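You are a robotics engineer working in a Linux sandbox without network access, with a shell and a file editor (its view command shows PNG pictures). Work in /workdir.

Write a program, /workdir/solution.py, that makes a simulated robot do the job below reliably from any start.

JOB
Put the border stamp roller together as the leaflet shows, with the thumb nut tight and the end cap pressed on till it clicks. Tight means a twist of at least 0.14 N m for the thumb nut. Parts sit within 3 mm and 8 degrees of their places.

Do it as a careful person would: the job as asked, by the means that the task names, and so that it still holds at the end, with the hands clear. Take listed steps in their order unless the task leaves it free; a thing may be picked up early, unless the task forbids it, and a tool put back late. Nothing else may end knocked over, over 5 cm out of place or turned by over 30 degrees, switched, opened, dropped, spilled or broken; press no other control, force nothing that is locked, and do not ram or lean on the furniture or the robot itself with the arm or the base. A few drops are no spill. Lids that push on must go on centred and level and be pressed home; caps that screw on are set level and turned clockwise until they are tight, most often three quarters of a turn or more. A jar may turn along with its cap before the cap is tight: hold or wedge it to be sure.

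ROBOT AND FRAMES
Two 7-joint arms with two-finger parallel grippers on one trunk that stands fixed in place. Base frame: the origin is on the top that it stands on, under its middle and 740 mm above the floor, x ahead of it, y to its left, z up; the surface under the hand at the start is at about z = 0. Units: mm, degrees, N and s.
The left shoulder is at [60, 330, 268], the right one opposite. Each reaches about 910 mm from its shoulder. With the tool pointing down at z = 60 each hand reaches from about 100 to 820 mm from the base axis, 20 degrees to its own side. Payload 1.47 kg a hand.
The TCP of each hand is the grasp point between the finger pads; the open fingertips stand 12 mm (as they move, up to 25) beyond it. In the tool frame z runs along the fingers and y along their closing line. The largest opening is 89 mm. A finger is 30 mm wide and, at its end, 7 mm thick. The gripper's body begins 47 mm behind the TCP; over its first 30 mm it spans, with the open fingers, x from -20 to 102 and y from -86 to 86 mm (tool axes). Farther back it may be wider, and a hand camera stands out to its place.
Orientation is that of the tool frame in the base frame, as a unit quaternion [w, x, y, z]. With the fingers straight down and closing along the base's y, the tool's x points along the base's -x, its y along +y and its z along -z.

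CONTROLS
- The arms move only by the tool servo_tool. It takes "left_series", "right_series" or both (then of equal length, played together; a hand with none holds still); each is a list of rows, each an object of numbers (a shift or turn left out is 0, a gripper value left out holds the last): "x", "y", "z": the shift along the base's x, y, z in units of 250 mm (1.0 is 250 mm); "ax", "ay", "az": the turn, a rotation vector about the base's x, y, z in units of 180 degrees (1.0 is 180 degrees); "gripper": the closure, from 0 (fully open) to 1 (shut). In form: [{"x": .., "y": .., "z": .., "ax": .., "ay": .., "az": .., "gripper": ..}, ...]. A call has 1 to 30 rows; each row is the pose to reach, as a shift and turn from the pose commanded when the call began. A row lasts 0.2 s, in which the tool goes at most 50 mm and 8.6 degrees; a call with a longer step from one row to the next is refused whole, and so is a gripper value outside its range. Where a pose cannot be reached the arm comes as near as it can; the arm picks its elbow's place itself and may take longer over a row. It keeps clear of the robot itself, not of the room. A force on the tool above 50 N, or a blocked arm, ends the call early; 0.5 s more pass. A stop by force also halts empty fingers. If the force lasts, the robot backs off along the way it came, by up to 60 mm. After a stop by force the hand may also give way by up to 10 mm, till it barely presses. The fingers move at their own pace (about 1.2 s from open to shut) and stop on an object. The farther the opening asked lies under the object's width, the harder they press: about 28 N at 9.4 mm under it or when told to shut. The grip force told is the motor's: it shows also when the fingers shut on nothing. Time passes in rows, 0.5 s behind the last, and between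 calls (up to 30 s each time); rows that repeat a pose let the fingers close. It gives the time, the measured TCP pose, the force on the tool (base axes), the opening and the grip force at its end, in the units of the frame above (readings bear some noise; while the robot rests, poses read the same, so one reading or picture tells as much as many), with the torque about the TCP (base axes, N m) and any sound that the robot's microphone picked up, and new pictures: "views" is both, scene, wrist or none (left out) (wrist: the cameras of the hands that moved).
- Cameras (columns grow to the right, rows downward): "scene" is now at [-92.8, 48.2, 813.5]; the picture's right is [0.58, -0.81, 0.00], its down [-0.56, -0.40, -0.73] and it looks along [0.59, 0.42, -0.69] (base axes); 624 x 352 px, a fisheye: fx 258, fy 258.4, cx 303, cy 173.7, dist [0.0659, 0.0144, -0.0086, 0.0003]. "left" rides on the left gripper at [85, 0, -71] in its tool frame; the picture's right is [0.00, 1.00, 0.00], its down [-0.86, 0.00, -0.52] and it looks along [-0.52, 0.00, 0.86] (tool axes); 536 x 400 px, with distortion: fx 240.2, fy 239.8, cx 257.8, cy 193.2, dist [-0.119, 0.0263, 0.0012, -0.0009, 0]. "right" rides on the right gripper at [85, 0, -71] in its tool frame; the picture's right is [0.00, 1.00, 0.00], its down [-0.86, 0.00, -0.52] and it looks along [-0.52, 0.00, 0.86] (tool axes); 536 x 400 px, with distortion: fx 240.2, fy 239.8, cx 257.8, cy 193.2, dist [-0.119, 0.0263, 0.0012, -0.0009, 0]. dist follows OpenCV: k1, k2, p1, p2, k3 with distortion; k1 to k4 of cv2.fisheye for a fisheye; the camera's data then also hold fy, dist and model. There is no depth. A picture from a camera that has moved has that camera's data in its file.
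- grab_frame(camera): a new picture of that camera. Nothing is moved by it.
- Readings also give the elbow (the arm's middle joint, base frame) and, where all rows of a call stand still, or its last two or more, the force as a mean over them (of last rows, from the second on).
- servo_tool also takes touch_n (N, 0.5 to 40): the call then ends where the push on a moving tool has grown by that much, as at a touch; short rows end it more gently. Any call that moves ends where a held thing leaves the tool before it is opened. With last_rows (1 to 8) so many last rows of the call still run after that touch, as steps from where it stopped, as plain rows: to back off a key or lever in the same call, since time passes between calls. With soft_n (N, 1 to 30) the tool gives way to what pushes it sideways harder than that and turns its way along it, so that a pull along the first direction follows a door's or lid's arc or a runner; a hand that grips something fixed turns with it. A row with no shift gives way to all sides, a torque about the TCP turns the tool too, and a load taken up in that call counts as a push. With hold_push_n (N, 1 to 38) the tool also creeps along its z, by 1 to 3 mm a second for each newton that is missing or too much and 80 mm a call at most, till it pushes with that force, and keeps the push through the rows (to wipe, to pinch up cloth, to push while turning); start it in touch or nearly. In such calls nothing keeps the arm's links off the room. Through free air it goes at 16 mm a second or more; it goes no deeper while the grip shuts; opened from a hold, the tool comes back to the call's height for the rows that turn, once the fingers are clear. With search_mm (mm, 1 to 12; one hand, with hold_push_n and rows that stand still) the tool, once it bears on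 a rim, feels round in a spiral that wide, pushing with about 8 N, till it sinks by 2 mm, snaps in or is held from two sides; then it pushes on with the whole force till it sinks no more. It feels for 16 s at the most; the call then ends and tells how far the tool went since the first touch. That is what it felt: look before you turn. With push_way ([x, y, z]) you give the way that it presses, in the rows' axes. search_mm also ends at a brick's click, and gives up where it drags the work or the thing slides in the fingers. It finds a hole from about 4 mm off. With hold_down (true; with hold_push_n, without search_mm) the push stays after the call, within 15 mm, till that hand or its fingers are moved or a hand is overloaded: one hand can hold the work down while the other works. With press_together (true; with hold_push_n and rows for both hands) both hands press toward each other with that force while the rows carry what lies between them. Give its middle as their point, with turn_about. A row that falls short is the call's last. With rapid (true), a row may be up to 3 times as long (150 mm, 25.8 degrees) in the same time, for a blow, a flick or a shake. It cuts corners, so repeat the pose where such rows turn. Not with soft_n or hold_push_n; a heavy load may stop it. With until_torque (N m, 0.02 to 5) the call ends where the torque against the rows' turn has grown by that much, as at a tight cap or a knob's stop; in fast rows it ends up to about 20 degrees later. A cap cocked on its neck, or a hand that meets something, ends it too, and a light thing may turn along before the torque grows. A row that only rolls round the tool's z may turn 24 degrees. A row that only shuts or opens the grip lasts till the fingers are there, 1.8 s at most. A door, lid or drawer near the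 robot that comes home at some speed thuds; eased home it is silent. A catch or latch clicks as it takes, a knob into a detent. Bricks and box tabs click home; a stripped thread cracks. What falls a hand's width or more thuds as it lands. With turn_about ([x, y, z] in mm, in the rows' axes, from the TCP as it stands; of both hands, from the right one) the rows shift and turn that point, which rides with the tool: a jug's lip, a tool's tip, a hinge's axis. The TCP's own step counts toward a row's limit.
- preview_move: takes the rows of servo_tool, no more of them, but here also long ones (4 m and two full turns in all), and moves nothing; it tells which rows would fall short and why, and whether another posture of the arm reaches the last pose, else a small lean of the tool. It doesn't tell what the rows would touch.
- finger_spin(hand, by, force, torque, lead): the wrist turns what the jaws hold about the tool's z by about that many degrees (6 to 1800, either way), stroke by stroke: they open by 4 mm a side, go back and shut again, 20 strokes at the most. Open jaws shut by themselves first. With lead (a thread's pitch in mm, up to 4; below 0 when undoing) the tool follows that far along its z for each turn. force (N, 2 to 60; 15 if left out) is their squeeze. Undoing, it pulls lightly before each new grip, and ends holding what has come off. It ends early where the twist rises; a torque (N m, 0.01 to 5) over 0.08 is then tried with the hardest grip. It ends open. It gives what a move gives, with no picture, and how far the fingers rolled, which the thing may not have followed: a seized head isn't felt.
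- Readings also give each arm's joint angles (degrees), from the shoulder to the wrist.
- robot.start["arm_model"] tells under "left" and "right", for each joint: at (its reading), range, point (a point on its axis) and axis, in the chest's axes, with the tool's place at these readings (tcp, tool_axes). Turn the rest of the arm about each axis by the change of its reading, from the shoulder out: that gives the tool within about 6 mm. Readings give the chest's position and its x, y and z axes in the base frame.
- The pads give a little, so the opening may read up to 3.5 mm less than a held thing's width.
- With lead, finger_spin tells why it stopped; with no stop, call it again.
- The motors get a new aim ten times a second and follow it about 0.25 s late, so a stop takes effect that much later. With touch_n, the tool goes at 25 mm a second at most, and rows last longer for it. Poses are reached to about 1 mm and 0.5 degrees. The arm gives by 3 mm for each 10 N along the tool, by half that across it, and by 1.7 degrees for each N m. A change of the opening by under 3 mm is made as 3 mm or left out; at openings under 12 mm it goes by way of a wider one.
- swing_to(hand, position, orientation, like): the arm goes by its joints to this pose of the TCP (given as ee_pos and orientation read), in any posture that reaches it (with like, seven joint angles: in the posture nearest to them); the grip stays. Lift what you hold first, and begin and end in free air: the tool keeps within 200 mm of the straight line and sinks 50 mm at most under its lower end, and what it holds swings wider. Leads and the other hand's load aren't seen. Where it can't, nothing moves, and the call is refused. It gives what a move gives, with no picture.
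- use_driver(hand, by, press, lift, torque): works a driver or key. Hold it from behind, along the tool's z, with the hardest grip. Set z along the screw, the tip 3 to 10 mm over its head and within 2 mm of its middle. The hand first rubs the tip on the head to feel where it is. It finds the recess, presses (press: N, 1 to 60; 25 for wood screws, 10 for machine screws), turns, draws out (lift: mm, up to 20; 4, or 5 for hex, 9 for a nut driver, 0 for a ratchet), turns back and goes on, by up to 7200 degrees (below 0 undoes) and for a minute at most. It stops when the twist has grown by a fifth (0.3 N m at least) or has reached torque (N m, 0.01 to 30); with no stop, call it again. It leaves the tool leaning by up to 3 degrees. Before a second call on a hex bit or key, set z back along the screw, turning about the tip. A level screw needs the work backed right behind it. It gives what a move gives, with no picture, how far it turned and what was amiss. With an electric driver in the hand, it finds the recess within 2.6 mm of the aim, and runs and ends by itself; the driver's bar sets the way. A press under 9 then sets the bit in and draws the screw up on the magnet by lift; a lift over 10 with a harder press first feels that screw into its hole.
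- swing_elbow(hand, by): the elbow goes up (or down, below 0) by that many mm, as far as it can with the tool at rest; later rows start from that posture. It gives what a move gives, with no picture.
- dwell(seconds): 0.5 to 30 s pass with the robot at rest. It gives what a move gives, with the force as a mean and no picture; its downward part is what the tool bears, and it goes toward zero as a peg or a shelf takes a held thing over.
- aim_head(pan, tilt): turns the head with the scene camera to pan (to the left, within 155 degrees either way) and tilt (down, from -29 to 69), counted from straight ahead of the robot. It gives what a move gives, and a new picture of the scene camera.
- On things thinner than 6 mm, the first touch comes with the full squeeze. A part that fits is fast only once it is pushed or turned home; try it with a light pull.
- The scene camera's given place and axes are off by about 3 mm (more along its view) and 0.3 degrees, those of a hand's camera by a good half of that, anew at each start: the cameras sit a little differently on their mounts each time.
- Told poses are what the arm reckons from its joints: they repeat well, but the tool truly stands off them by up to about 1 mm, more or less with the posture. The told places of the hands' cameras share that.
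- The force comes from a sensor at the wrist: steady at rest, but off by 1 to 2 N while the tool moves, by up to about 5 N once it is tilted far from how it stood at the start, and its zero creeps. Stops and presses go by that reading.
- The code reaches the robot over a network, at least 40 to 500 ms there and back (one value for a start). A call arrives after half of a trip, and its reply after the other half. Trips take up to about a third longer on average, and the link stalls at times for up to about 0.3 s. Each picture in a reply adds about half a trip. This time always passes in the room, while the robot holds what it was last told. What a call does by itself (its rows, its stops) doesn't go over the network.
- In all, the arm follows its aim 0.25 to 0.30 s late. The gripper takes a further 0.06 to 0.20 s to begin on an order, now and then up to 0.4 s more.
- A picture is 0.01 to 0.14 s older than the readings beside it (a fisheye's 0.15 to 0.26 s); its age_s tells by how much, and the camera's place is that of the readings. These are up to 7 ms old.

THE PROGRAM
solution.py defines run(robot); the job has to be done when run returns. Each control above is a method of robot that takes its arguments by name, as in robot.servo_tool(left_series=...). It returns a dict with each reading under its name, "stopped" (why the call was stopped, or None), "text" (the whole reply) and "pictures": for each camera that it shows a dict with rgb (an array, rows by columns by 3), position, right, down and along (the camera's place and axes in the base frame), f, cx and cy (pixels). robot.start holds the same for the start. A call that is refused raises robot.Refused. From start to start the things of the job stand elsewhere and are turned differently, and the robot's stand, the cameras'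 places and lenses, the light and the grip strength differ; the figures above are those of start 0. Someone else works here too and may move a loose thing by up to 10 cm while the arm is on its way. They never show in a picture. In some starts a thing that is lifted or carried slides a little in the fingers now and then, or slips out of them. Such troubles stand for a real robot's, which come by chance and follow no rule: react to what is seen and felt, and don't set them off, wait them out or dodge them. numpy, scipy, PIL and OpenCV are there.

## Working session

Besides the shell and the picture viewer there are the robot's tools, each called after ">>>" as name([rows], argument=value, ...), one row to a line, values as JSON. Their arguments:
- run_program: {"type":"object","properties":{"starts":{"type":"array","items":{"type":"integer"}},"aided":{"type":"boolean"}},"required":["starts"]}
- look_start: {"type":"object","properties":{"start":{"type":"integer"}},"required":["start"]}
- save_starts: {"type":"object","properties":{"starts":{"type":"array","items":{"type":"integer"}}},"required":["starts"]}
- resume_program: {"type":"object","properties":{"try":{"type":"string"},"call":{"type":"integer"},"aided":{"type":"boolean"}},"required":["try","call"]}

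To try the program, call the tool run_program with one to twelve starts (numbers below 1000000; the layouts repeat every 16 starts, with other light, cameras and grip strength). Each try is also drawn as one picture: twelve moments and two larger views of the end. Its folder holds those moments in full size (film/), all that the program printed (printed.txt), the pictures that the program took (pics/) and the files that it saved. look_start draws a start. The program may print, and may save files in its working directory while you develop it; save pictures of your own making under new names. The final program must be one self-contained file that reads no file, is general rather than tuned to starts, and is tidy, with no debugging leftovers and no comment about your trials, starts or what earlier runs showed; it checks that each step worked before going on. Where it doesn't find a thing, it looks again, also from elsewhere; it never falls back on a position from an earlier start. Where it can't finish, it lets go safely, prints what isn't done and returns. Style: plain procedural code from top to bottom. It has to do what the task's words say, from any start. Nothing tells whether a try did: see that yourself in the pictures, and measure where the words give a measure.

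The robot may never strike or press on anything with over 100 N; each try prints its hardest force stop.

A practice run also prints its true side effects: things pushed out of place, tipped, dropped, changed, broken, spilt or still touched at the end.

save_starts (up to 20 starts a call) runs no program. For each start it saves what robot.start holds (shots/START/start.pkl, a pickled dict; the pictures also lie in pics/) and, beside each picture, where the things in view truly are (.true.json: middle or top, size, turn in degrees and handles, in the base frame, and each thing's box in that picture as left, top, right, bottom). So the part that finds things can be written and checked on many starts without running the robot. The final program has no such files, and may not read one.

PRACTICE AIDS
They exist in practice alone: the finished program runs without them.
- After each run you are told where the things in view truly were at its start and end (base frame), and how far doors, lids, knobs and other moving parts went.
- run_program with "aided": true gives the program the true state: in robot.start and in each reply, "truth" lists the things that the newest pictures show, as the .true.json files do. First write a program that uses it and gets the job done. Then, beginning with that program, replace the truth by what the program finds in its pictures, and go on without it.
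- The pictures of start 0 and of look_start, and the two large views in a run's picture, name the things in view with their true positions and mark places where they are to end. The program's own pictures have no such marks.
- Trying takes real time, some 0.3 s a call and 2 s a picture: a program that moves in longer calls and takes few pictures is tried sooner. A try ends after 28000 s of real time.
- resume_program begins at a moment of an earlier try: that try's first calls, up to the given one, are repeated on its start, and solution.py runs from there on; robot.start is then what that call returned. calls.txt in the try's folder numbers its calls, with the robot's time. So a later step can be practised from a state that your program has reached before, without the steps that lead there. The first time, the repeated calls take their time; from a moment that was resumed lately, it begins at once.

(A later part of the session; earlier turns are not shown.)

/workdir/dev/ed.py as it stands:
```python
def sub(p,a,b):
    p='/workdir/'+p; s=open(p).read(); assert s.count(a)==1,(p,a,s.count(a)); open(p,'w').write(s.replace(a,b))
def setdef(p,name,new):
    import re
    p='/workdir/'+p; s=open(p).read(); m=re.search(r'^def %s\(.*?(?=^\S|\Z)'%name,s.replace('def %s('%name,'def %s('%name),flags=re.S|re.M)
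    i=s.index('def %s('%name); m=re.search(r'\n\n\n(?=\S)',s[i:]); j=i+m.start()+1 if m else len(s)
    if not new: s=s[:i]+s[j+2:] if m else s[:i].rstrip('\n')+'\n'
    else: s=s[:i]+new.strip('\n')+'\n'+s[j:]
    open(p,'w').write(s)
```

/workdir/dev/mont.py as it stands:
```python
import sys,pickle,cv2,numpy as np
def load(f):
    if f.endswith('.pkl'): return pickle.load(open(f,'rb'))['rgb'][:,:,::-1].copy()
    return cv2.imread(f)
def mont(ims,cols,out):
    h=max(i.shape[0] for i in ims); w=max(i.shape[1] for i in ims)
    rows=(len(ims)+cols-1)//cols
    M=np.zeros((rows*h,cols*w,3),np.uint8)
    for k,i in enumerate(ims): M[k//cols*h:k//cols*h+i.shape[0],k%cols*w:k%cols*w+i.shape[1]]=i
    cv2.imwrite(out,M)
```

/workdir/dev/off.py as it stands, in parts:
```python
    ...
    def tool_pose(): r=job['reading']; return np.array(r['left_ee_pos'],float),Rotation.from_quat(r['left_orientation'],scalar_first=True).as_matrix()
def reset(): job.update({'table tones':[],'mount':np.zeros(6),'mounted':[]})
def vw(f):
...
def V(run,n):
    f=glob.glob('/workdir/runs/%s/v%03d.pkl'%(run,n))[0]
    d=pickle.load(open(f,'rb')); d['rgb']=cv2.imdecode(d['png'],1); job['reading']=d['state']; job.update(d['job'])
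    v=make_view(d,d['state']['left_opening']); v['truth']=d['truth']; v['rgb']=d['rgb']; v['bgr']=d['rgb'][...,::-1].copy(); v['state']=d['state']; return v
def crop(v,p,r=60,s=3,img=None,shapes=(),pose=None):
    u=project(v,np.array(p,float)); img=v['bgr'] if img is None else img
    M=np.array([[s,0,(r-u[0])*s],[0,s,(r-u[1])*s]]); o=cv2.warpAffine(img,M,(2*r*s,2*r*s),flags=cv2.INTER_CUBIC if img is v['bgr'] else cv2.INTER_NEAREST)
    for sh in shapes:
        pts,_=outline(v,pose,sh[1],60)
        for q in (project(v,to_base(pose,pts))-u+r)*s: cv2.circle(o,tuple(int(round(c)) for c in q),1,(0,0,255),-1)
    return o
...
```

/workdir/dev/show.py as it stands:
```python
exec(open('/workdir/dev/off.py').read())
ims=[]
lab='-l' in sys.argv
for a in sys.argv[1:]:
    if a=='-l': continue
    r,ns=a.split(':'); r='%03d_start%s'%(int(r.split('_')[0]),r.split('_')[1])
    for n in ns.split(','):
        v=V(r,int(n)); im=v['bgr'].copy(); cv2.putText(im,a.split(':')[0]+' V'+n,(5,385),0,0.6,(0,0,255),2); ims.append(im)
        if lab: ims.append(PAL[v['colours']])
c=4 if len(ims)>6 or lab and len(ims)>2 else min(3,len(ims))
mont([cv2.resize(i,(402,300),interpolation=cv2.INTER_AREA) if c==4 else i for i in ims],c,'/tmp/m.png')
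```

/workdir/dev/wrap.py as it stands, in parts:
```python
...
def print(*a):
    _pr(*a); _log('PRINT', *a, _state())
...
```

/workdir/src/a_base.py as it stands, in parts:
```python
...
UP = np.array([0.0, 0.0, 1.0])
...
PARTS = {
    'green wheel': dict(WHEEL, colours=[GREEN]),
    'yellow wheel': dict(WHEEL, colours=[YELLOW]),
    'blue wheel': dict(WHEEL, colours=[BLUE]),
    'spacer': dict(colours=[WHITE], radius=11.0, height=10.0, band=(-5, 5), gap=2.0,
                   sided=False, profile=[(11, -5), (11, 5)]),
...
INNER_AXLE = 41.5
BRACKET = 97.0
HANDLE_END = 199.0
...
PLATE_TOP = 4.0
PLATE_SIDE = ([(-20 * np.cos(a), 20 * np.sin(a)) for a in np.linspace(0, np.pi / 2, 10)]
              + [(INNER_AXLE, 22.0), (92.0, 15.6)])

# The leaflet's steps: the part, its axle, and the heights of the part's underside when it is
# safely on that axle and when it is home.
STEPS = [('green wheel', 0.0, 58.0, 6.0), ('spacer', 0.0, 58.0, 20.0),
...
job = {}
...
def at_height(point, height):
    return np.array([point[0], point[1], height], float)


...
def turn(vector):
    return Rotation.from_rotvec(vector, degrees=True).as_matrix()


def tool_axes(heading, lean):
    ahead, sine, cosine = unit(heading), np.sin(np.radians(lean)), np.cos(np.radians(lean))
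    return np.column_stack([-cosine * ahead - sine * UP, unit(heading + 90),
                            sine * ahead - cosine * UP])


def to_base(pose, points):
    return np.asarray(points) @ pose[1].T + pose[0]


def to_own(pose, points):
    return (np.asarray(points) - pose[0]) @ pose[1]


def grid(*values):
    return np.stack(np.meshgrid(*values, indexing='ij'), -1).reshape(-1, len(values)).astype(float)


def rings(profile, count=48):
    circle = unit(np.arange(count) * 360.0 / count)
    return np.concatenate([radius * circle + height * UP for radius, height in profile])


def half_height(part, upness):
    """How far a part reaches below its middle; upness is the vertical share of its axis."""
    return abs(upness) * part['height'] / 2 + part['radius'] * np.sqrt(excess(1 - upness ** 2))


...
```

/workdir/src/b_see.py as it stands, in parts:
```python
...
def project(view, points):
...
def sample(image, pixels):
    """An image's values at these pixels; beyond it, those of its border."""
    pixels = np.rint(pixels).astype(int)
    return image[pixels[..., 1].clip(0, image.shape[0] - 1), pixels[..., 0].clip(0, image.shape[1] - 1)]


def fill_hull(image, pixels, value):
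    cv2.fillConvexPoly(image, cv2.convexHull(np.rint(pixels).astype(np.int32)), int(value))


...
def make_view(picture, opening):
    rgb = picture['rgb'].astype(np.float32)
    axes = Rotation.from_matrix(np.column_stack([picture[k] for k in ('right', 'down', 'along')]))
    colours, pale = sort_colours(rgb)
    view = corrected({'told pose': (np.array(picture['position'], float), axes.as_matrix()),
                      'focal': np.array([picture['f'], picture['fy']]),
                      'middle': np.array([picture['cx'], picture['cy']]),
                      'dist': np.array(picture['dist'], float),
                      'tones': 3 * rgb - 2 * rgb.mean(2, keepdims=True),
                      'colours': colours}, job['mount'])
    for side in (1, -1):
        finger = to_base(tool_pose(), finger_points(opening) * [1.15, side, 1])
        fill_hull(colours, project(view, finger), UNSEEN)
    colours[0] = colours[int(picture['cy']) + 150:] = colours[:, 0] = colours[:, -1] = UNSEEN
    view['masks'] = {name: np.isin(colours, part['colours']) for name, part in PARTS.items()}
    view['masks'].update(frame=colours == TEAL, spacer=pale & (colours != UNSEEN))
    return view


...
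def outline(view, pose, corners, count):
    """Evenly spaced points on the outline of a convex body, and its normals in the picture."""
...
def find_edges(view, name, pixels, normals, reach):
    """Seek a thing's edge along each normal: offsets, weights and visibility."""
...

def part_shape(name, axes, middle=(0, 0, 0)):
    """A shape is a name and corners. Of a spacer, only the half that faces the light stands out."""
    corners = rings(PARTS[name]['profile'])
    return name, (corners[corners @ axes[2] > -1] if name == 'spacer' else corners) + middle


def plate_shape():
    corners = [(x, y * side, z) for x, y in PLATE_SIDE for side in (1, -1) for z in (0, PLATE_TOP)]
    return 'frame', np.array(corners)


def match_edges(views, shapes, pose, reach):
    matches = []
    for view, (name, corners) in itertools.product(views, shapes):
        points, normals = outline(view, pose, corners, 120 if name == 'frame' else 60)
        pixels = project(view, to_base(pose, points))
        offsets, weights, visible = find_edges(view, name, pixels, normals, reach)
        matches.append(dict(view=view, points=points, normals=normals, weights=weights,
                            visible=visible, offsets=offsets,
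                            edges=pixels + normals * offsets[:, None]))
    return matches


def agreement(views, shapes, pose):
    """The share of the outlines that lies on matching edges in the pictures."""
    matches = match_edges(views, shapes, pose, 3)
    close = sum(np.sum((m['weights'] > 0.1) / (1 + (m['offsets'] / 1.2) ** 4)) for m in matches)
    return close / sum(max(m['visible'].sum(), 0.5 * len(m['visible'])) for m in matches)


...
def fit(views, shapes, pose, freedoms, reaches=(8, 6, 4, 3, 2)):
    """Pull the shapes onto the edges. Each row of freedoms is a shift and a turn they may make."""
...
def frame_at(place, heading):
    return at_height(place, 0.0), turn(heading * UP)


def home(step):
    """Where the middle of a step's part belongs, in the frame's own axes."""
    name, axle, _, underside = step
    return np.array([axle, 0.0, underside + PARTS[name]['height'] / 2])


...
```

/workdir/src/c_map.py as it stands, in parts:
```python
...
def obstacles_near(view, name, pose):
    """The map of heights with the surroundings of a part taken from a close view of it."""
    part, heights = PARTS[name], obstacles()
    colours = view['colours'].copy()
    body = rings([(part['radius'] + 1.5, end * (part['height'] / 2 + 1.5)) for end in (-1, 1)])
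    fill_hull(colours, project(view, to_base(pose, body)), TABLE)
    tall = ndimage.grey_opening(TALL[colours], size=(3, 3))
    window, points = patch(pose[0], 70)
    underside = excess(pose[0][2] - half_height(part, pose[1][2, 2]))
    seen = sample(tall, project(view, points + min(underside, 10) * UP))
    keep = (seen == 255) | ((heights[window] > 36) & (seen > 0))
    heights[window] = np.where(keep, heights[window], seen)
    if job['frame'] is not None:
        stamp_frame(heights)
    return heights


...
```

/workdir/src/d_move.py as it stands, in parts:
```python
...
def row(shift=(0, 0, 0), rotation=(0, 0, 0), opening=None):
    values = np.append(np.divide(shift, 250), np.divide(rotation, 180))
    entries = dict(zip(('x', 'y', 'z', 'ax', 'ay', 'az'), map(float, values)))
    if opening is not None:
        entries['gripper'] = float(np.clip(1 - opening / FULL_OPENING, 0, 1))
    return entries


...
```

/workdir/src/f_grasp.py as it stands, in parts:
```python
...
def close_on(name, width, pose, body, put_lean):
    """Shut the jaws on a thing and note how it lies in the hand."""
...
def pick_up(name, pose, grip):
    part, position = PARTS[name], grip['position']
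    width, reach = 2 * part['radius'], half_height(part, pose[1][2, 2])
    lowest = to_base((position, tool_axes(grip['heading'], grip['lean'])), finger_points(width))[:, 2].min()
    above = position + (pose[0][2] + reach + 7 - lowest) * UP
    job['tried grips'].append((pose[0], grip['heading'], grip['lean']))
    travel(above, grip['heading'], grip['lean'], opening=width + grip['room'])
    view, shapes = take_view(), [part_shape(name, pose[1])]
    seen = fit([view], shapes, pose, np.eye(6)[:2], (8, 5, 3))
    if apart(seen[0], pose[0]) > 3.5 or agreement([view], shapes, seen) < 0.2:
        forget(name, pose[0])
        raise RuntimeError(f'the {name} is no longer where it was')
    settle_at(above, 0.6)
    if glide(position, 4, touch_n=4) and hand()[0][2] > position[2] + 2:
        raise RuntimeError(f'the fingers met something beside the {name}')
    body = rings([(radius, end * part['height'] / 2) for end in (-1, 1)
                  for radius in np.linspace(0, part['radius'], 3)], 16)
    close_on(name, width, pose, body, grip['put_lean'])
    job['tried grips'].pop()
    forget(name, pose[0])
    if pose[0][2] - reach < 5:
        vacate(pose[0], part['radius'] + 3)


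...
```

```bash
cd /workdir && cat > /tmp/e1.py <<'EOF'
exec(open('dev/ed.py').read())
setdef('src/d_move.py','rows_through','''
def rows_through(path, start):
    """Rows for these hand poses; their turns keep growing past half a circle."""
    rows, last = [], np.zeros(3)
    for stop in path:
        short = Rotation.from_matrix(tool_axes(*stop[3:]) @ start[1].T).as_rotvec(degrees=True)
        ways = np.outer([1, 1 - 360 / (np.linalg.norm(short) + 1e-9)], short)
        last = ways[np.argmin(np.linalg.norm(ways - last, axis=1))]
        rows.append(row(stop[:3] - start[0], last))
    return rows
''')
EOF
python3 /tmp/e1.py; grep -n "fit_frame" runs/017_start13/log.txt | cut -c1-200 | head -50; cd dev; python3 show.py -l 17_13:79,80
```

```text
21:  65.0 #91 fit_frame (V27 ([321.3 515.7 0.0] R<x140.0 t0@0>))  -> (([319.9 520.0 0.0] R<x143.9 t0@0>) 0.90)  T[249, 573, 40] y-36 t0ax[321.0 520.7] 
26:  79.9 #107 fit_frame (V31 ([319.9 520.0 0.0] R<x143.9 t0@0>))  -> (([320.0 520.2 0.0] R<x144.0 t0@0>) 0.89)  T[249, 573, 40] y-36 t0ax[321.0 520.7] 
28:  83.5 #112 fit_frame (V32 ([320.0 520.2 0.0] R<x144.0 t0@0>))  -> (([319.6 520.4 0.0] R<x143.8 t0@0>) 0.51)  T[249, 573, 40] y-36 t0ax[321.0 520.7] 
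30:  94.8 #119   fit_frame (V33 ([320.0 520.2 0.0] R<x144.0 t0@0>))  -> (([319.7 520.6 0.0] R<x144.0 t0@0>) 0.58)  T[249, 573, 40] y-36 t0ax[321.0 520.7] 
37: 108.9 #135 fit_frame (V37 ([319.7 520.6 0.0] R<x144.0 t0@0>))  -> (([319.7 520.7 0.0] R<x144.1 t0@0>) 0.58)  T[249, 573, 40] y-36 t0ax[321.0 520.7] 
39: 113.3 #142 fit_frame (V38 ([319.7 520.7 0.0] R<x144.1 t0@0>))  -> (([319.7 520.8 0.0] R<x144.7 t0@0>) 0.37)  T[249, 573, 40] y-36 t0ax[321.0 520.7] 
41: 122.7 #149   fit_frame (V39 ([319.7 520.7 0.0] R<x144.1 t0@0>))  -> (([319.4 519.9 0.0] R<x143.8 t0@0>) 0.57)  T[249, 573, 40] y-36 t0ax[321.0 520.7] 
48: 135.2 #165 fit_frame (V43 ([319.4 519.9 0.0] R<x143.8 t0@0>))  -> (([319.6 519.9 0.0] R<x143.8 t0@0>) 0.58)  T[249, 573, 40] y-36 t0ax[321.0 520.7] 
50: 139.6 #172 fit_frame (V44 ([319.6 519.9 0.0] R<x143.8 t0@0>))  -> (([319.4 520.0 0.0] R<x143.9 t0@0>) 0.27)  T[249, 573, 40] y-36 t0ax[321.0 520.7] 
52: 148.3 #179   fit_frame (V45 ([319.6 519.9 0.0] R<x143.8 t0@0>))  -> (([319.1 519.9 0.0] R<x143.6 t0@0>) 0.53)  T[249, 573, 40] y-36 t0ax[321.0 520.7] 
59: 166.8 #195 fit_frame (V49 ([319.1 519.9 0.0] R<x143.6 t0@0>))  -> (([319.1 520.0 0.0] R<x143.7 t0@0>) 0.51)  T[249, 573, 40] y-36 t0ax[321.0 520.7] 
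61: 172.9 #202 fit_frame (V50 ([319.1 520.0 0.0] R<x143.7 t0@0>))  -> (([319.5 519.6 0.0] R<x139.9 t0@0>) 0.27)  T[249, 573, 40] y-36 t0ax[321.0 520.7] 
65: 187.5 #211   fit_frame (V51 ([319.1 520.0 0.0] R<x143.7 t0@0>))  -> (([319.1 520.3 0.0] R<x144.2 t0@0>) 0.52)  T[248, 572, 40] y-36 t0ax[320.0 519.7] 
72: 201.6 #227 fit_frame (V55 ([319.1 520.3 0.0] R<x144.2 t0@0>))  -> (([318.7 520.1 0.0] R<x144.2 t0@0>) 0.49)  T[248, 572, 40] y-36 t0ax[320.0 519.7] 
74: 207.8 #234 fit_frame (V56 ([318.7 520.1 0.0] R<x144.2 t0@0>))  -> (([318.9 519.8 0.0] R<x147.0 t0@0>) 0.17)  T[248, 572, 40] y-36 t0ax[320.0 519.7] 
76: 215.1 #241   fit_frame (V57 ([318.7 520.1 0.0] R<x144.2 t0@0>))  -> (([317.4 519.1 0.0] R<x143.5 t0@0>) 0.47)  T[247, 572, 40] y-37 t0ax[318.1 518.4] 
90: 253.2 #282 fit_frame (V66 ([317.4 519.1 0.0] R<x143.5 t0@0>))  -> (([317.4 519.3 0.0] R<x143.5 t0@0>) 0.46)  T[247, 572, 40] y-37 t0ax[318.1 518.4] 
92: 258.4 #289 fit_frame (V67 ([317.4 519.3 0.0] R<x143.5 t0@0>))  -> (([317.4 519.4 0.0] R<x147.2 t0@0>) 0.19)  T[247, 572, 40] y-37 t0ax[318.1 518.4] 
115: 357.5 #326   fit_frame (V68 ([317.4 519.3 0.0] R<x143.5 t0@0>))  -> (([320.5 520.9 0.0] R<x152.1 t0@0>) 0.28)  T[263, 588, 40] y-49 t0ax[321.4 520.8] 
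116: 358.7 #329   fit_frame (V69 ([330.7 524.0 0.0] R<x136.0 t0@0>))  -> (([320.3 520.7 0.0] R<x131.4 t0@0>) 0.54)  T[263, 588, 40] y-49 t0ax[321.4 520.8] 
117: 360.1 #332   fit_frame (V70 ([320.3 520.7 0.0] R<x131.4 t0@0>))  -> (([320.6 521.0 0.0] R<x131.4 t0@0>) 0.49)  T[263, 588, 40] y-49 t0ax[321.4 520.8] 
131: 398.7 #368 fit_frame (V77 ([320.6 521.0 0.0] R<x131.4 t0@0>))  -> (([320.7 520.9 0.0] R<x131.4 t0@0>) 0.50)  T[263, 588, 40] y-49 t0ax[321.4 520.8] 
133: 403.0 #375 fit_frame (V78 ([320.7 520.9 0.0] R<x131.4 t0@0>))  -> (([320.6 520.9 0.0] R<x131.4 t0@0>) 0.41)  T[263, 588, 40] y-49 t0ax[321.4 520.8] 
139: 425.0 #386   fit_frame (V79 ([320.7 520.9 0.0] R<x131.4 t0@0>))  -> (([319.3 521.4 0.0] R<x130.3 t0@0>) 0.33)  T[263, 589, 40] y-50 t0ax[320.2 520.8] 
140: 426.2 #389   fit_frame (V80 ([306.3 525.0 0.0] R<x128.0 t0@0>))  -> (([319.3 521.1 0.0] R<x130.3 t0@0>) 0.46)  T[263, 589, 40] y-50 t0ax[320.2 520.8] 
141: 426.2 #389   fit_frame (V80 ([328.0 529.9 0.0] R<x136.0 t0@0>))  -> (([319.3 521.1 0.0] R<x130.2 t0@0>) 0.46)  T[263, 589, 40] y-50 t0ax[320.2 520.8] 
146: 429.8 #396   fit_frame (V82 ([320.7 520.9 0.0] R<x131.4 t0@0>))  -> (([319.3 521.1 0.0] R<x130.1 t0@0>) 0.34)  T[263, 589, 40] y-50 t0ax[320.2 520.8] 
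148: 448.5 #423   fit_frame (V91 ([321.1 520.2 0.0] R<x128.0 t0@0>))  -> (([319.3 520.8 0.0] R<x130.3 t0@0>) 0.51)  T[263, 589, 40] y-50 t0ax[320.2 520.8] 
149: 450.9 #426   fit_frame (V92 ([319.3 520.8 0.0] R<x130.3 t0@0>))  -> (([319.1 521.2 0.0] R<x130.2 t0@0>) 0.35)  T[263, 589, 40] y-50 t0ax[320.2 520.8] 
155: 462.9 #442 fit_frame (V96 ([320.7 520.9 0.0] R<x131.4 t0@0>))  -> (([318.8 520.4 0.0] R<x130.2 t0@0>) 0.49)  T[263, 588, 40] y-50 t0ax[320.2 519.8] 
157: 464.6 #446 fit_frame (V97 ([318.8 520.4 0.0] R<x130.2 t0@0>))  -> (([319.0 520.5 0.0] R<x130.1 t0@0>) 0.41)  T[263, 588, 40] y-50 t0ax[320.2 519.8] 
161: 480.7 #455   fit_frame (V98 ([318.8 520.4 0.0] R<x130.2 t0@0>))  -> (([317.8 520.5 0.0] R<x128.8 t0@0>) 0.35)  T[263, 589, 40] y-51 t0ax[319.0 519.8] 
162: 482.2 #458   fit_frame (V99 ([321.4 519.3 0.0] R<x128.0 t0@0>))  -> (([317.7 520.4 0.0] R<x129.0 t0@0>) 0.47)  T[263, 589, 40] y-51 t0ax[319.0 519.8] 
163: 482.2 #458   fit_frame (V99 ([322.7 519.6 0.0] R<x128.0 t0@0>))  -> (([317.7 520.3 0.0] R<x129.0 t0@0>) 0.48)  T[263, 589, 40] y-51 t0ax[319.0 519.8] 
168: 485.7 #465   fit_frame (V101 ([318.8 520.4 0.0] R<x130.2 t0@0>))  -> (([317.6 520.6 0.0] R<x129.0 t0@0>) 0.31)  T[263, 589, 40] y-51 t0ax[319.0 519.8] 
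170: 504.8 #492   fit_frame (V110 ([331.5 519.7 0.0] R<x136.0 t0@0>))  -> (([318.4 519.0 0.0] R<x129.3 t0@0>) 0.48)  T[263, 589, 40] y-51 t0ax[319.0 519.8] 
171: 504.8 #492   fit_frame (V110 ([323.5 521.4 0.0] R<x132.0 t0@0>))  -> (([318.4 519.0 0.0] R<x129.2 t0@0>) 0.48)  T[263, 589, 40] y-51 t0ax[319.0 519.8] 
177: 525.1 #510 fit_frame (V114 ([318.8 520.4 0.0] R<x130.2 t0@0>))  -> (([318.1 520.1 0.0] R<x129.0 t0@0>) 0.50)  T[263, 589, 40] y-51 t0ax[319.0 519.8] 
179: 529.2 #517 fit_frame (V115 ([318.1 520.1 0.0] R<x129.0 t0@0>))  -> (([318.1 520.2 0.0] R<x129.0 t0@0>) 0.40)  T[263, 589, 40] y-51 t0ax[319.0 519.8] 
183: 545.1 #526   fit_frame (V116 ([318.1 520.1 0.0] R<x129.0 t0@0>))  -> (([317.1 519.5 0.0] R<x127.9 t0@0>) 0.35)  T[264, 590, 40] y-52 t0ax[318.8 519.9] 
185: 567.4 #553   fit_frame (V125 ([566.5 -114.7 0.0] R<x-84.0 t0@0>))  -> (([565.4 -104.0 0.0] R<x-83.0 t0@0>) 0.01)   
191: 582.6 #563   fit_frame (V127 ([318.1 520.1 0.0] R<x129.0 t0@0>))  -> (([317.3 519.6 0.0] R<x127.9 t0@0>) 0.35)  T[264, 590, 40] y-52 t0ax[318.8 519.9] 
193: 609.9 #591   fit_frame (V136 ([620.3 -206.7 0.0] R<x88.0 t0@0>))  -> (([605.4 -199.1 0.0] R<x80.6 t0@0>) 0.04)   
194: 609.9 #591   fit_frame (V136 ([593.3 -372.9 0.0] R<x80.0 t0@0>))  -> (([586.7 -370.7 0.0] R<x73.7 t0@0>) 0.03)   
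195: 609.9 #591   fit_frame (V136 ([621.0 -380.1 0.0] R<x88.0 t0@0>))  -> (([632.9 -367.6 0.0] R<x96.9 t0@0>) 0.02)   
208: 659.2 #629 fit_frame (V143 ([318.1 520.1 0.0] R<x129.0 t0@0>))  -> (([317.2 519.5 0.0] R<x128.0 t0@0>) 0.48)  T[264, 589, 40] y-52 t0ax[318.8 518.9] 
210: 661.2 #633 fit_frame (V144 ([317.2 519.5 0.0] R<x128.0 t0@0>))  -> (([317.3 519.6 0.0] R<x128.0 t0@0>) 0.40)  T[264, 589, 40] y-52 t0ax[318.8 518.9] 
212: 671.2 #640   fit_frame (V145 ([317.2 519.5 0.0] R<x128.0 t0@0>))  -> (([316.7 519.4 0.0] R<x127.9 t0@0>) 0.34)  T[263, 589, 40] y-52 t0ax[317.8 518.9] 
213: 674.6 #643   fit_frame (V146 ([323.7 520.6 0.0] R<x132.0 t0@0>))  -> (([317.3 518.3 0.0] R<x128.2 t0@0>) 0.49)  T[263, 589, 40] y-52 t0ax[317.8 518.9] 
214: 674.6 #643   fit_frame (V146 ([316.5 519.2 0.0] R<x128.0 t0@0>))  -> (([317.3 518.3 0.0] R<x128.2 t0@0>) 0.49)  T[263, 589, 40] y-52 t0ax[317.8 518.9] 
```

View /tmp/m.png

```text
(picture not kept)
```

```bash
cd /workdir/dev && cat > t10.py <<'EOF'
exec(open('/workdir/dev/off.py').read())
# handle profile from views with a good frame pose
cases=[]
for r in sorted(glob.glob('/workdir/runs/017_*')):
    for l in open(r+'/log.txt'):
        m=re.search(r'fit_frame \(V(\d+) .*-> \(\(\[(\S+) (\S+) \S+ R<x(\S+) t\S+ (\S+)\)',l)
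        if m and float(m[5])>0.7: cases.append((os.path.basename(r),int(m[1]),frame_at((float(m[2]),float(m[3])),float(m[4]))))
print(len(cases))
ims=[]
for r,n,pose in cases[:12]:
    v=V(r,n); v['masks']['handle']=np.isin(v['colours'],[WOOD,YELLOW,BOARD])
    cam=to_own(pose,v['pose'][0]); out=[]
    for a in [103,106,110,114,120,130,150,170,180,186,190,194,197]:
        ys=np.arange(-18,18,0.1); pts=np.column_stack([a+0*ys,ys,36+0*ys]); ins=sample(v['masks']['handle'],project(v,to_base(pose,pts)))
        out.append(ins.sum()*0.05)
    xs=np.arange(90,220,0.1); ins=sample(v['masks']['handle'],project(v,to_base(pose,np.column_stack([xs,0*xs,36+0*xs]))))
    print(r,n,cam,np.array(out),xs[ins][[0,-1]] if ins.any() else '')
    if len(ims)<6: ims.append(crop(v,to_base(pose,[120,0,30]),r=90,s=3))
mont(ims,3,'/tmp/m.png')
EOF
python3 t10.py | cut -c1-220
```

```text
8
017_start1 16 [ 19.34  56.5  243.49] [ 0.    9.1   9.8  10.35 11.55 12.4  13.2  13.65 13.2  12.25 12.35 11.25 10.4 ] [104.1 204. ]
017_start1 20 [-18.53   0.39 192.49] [ 0.    0.    0.    0.    0.    0.    0.    0.    0.    2.2  11.8  10.85 10.95] [ 95.5 208.5]
017_start13 27 [-16.63   3.18 242.26] [ 0.    5.5   9.55 10.15 10.8  12.6  13.15 13.15 12.8  11.8  11.3  11.05 10.25] [105.6 205.3]
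017_start13 31 [-19.79   0.74 192.66] [ 3.55  0.    0.    0.    0.    0.    0.    0.    0.    0.   12.85 10.9  10.45] [ 98.3 208.5]
017_start3 13 [  2.34 -62.81 241.47] [ 0.    8.8  10.75 11.85 12.5  13.3  13.85 13.8  13.45 13.   11.9  11.4  10.25] [105.7 204.9]
017_start3 14 [ -7.73  11.39 241.68] [ 0.    4.6  10.   10.05 11.25 12.5  12.45 12.95 12.65 12.25 11.75 11.25 10.7 ] [105.7 205.9]
017_start3 18 [-18.36   1.12 190.28] [ 0.1   0.    0.    0.    0.    0.    0.    0.    0.    0.   13.75 11.8  10.85] [ 96.9 210. ]
017_start6 12 [145.82   2.63 245.75] [ 7.85  7.35  7.75  9.35  8.85  9.95 11.6  12.3  12.1   2.3   0.    0.    0.  ] [ 97.6 184.1]
```

View /tmp/m.png

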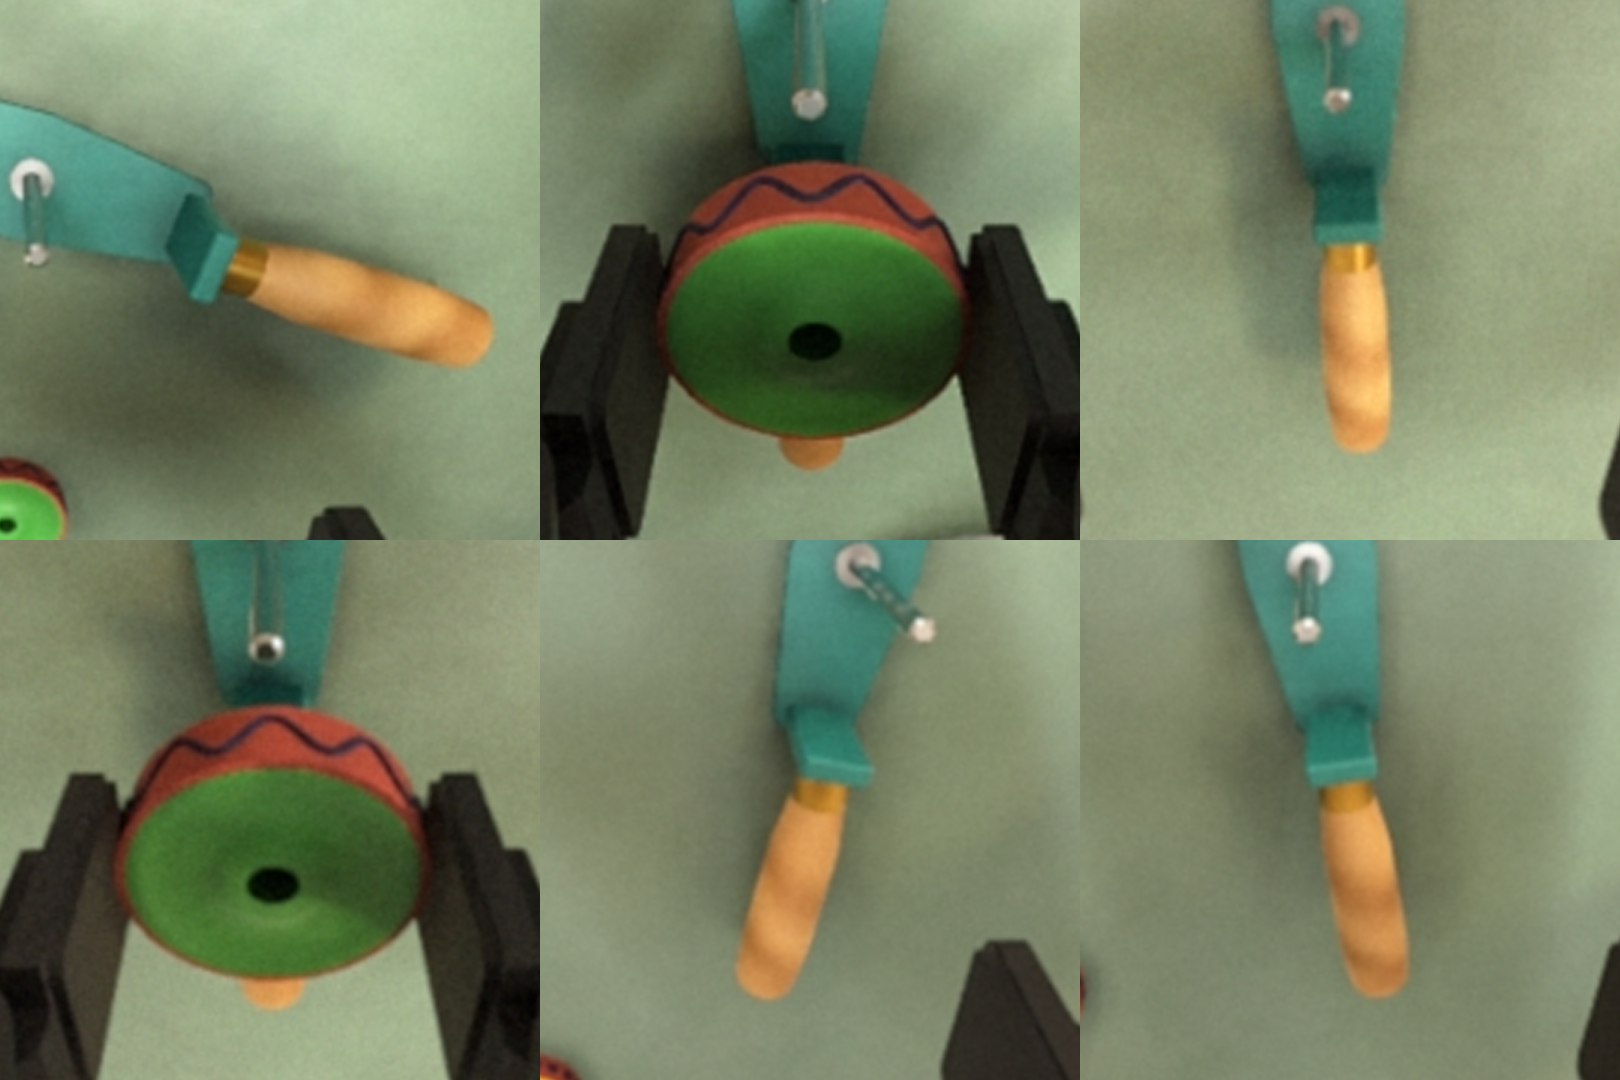

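```bash
cd /workdir && cat > /tmp/e2.py <<'EOF'
exec(open('dev/ed.py').read())
sub('src/a_base.py',"""              + [(INNER_AXLE, 22.0), (92.0, 15.6)])
""","""              + [(INNER_AXLE, 22.0), (92.0, 15.6)])
HANDLE_HEIGHT = 36.0
HANDLE_PROFILE = [(8.5, 104.0), (12.0, 130.0), (12.6, 160.0), (11.5, 185.0), (9.5, HANDLE_END)]
""")
sub('src/b_see.py',"""    view['masks'].update(frame=colours == TEAL, spacer=pale & (colours != UNSEEN))
""","""    view['masks'].update(frame=colours == TEAL, handle=np.isin(colours, [YELLOW, WOOD, BOARD]),
                         spacer=pale & (colours != UNSEEN))
""")
setdef('src/b_see.py','part_shape','''
def part_shape(name, axes, middle=(0, 0, 0), covers=()):
    """A shape is a name, corners, and the bodies that may hide it.

    Of a spacer, only the half that faces the light stands out.
    """
    corners = rings(PARTS[name]['profile'])
    return name, (corners[corners @ axes[2] > -1] if name == 'spacer' else corners) + middle, covers
''')
setdef('src/b_see.py','plate_shape','')
setdef('src/b_see.py','match_edges','''
def match_edges(views, shapes, pose, reach):
    matches = []
    for view, (name, corners, covers) in itertools.product(views, shapes):
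        points, normals = outline(view, pose, corners, 120 if name == 'frame' else 60)
        pixels = project(view, to_base(pose, points))
        for cover in covers:
            hull = cv2.convexHull(project(view, to_base(pose, cover)).astype(np.float32))
            bare = [cv2.pointPolygonTest(hull, pixel, True) < -2 for pixel in pixels.tolist()]
            points, normals, pixels = points[bare], normals[bare], pixels[bare]
        if len(points):
            offsets, weights, visible = find_edges(view, name, pixels, normals, reach)
            matches.append(dict(view=view, points=points, normals=normals, weights=weights,
                                visible=visible, offsets=offsets,
                                edges=pixels + normals * offsets[:, None]))
    return matches
''')
setdef('src/b_see.py','frame_at','')
setdef('src/b_see.py','fit_frame','''
def frame_shapes(pose):
    """The frame's plate and handle, and the topmost wheel on it."""
    held = [to_own(pose, to_base(tool_pose(), job['held']['body']))] if job['held'] else []
    stack = [part_body(step[0]) + home(step) for step in job['mounted']]
    plate = [(x, y * side, z) for x, y in PLATE_SIDE for side in (1, -1) for z in (0, PLATE_TOP)]
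    bracket = grid(BRACKET + np.array([-4, 9]), [-11, 11], [0, 48])
    wheels = [part_shape(step[0], pose[1], home(step), held + stack[index + 1:])
              for index, step in enumerate(job['mounted']) if 'wheel' in step[0]]
    return [('frame', np.array(plate), held + stack + [bracket]),
            ('handle', rings(HANDLE_PROFILE)[:, ::-1] + HANDLE_HEIGHT * UP, held + stack + [bracket]),
            *wheels[-1:]]


def fit_frame(view, pose):
    """The frame's pose near this one, and how well it agrees with the view."""
    pose = fit([view], frame_shapes(pose), pose, np.eye(6)[[0, 1, 5]], (12, 8, 5, 3, 2))
    return pose, agreement([view], frame_shapes(pose), pose)
''')
sub('src/a_base.py','''def half_height(''','''def part_body(name, margin=0.0):
    """Points on the two ends of a part, about its middle."""
    part = PARTS[name]
    return rings([(radius, end * (part['height'] / 2 + margin)) for end in (-1, 1)
                  for radius in np.linspace(0, part['radius'] + margin, 3)], 24)


def half_height(''')
sub('src/f_grasp.py','''    body = rings([(radius, end * part['height'] / 2) for end in (-1, 1)
                  for radius in np.linspace(0, part['radius'], 3)], 16)
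    close_on(name, width, pose, body, grip['put_lean'])''','''    close_on(name, width, pose, part_body(name), grip['put_lean'])''')
sub('src/c_map.py','''    body = rings([(part['radius'] + 1.5, end * (part['height'] / 2 + 1.5)) for end in (-1, 1)])
    fill_hull(colours, project(view, to_base(pose, body)), TABLE)''','''    fill_hull(colours, project(view, to_base(pose, part_body(name, 1.5))), TABLE)''')
sub('dev/off.py',"def reset():","def frame_at(place, heading): return at_height(place, 0.0), turn(heading * UP)\ndef reset():")
EOF
python3 /tmp/e2.py; cd dev; cat > t10.py <<'EOF'
exec(open('/workdir/dev/off.py').read())
cases=[]
for r in sorted(glob.glob('/workdir/runs/01[3-7]_*')):
    if not os.path.exists(r+'/log.txt'): continue
    k=0
    for l in open(r+'/log.txt'):
        m=re.search(r'fit_frame \(V(\d+) .*-> \(\(\[(\S+) (\S+) \S+ R<x(\S+) t\S+ (\S+)\)',l)
        if m and float(m[5])>0.45 and k<4: k+=1; cases.append((os.path.basename(r),int(m[1]),frame_at((float(m[2]),float(m[3])),float(m[4]))))
print(len(cases))
data=[]
for r,n,pose in cases:
    v=V(r,n)
    if job['held'] or not job['mount'].any(): continue
    data.append((v,pose,frame_shapes(pose)[1]))
print(len(data))
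A=[104,112,130,160,185]
x=np.array([8.3,9.5,12,12.6,11.5,9.5,199,36.0])
def corners(x): return rings(list(zip(x[:6],A+[x[6]])))[:,::-1]+x[7]*UP
for it in range(2):
    ms=[(match_edges([v],[('handle',corners(x),s[2])],p,3),p) for v,p,s in data]
    def err(x):
        out=[]; c=corners(x)
        for m,p in ms:
            if not m: continue
            m=m[0]; hull=cv2.convexHull((project(m['view'],to_base(p,c))).astype(np.float32))
            out+=[cv2.pointPolygonTest(hull,e,True) for e,w in zip(m['edges'].tolist(),m['weights']) if w>0.3]
        return np.array(out)
    res=least_squares(err,x,loss='soft_l1',f_scale=0.5,diff_step=3e-3); x=res.x; print(x,np.percentile(abs(res.fun),[50,90]),len(res.fun))
EOF
python3 t10.py
```

```text
36
30
[  7.74   9.    11.46  12.28  11.95  10.32 194.24  35.91] [0.25 0.67] 1185
[  7.89   8.85  11.46  12.27  11.92  10.33 194.08  35.98] [0.25 0.74] 1213
```

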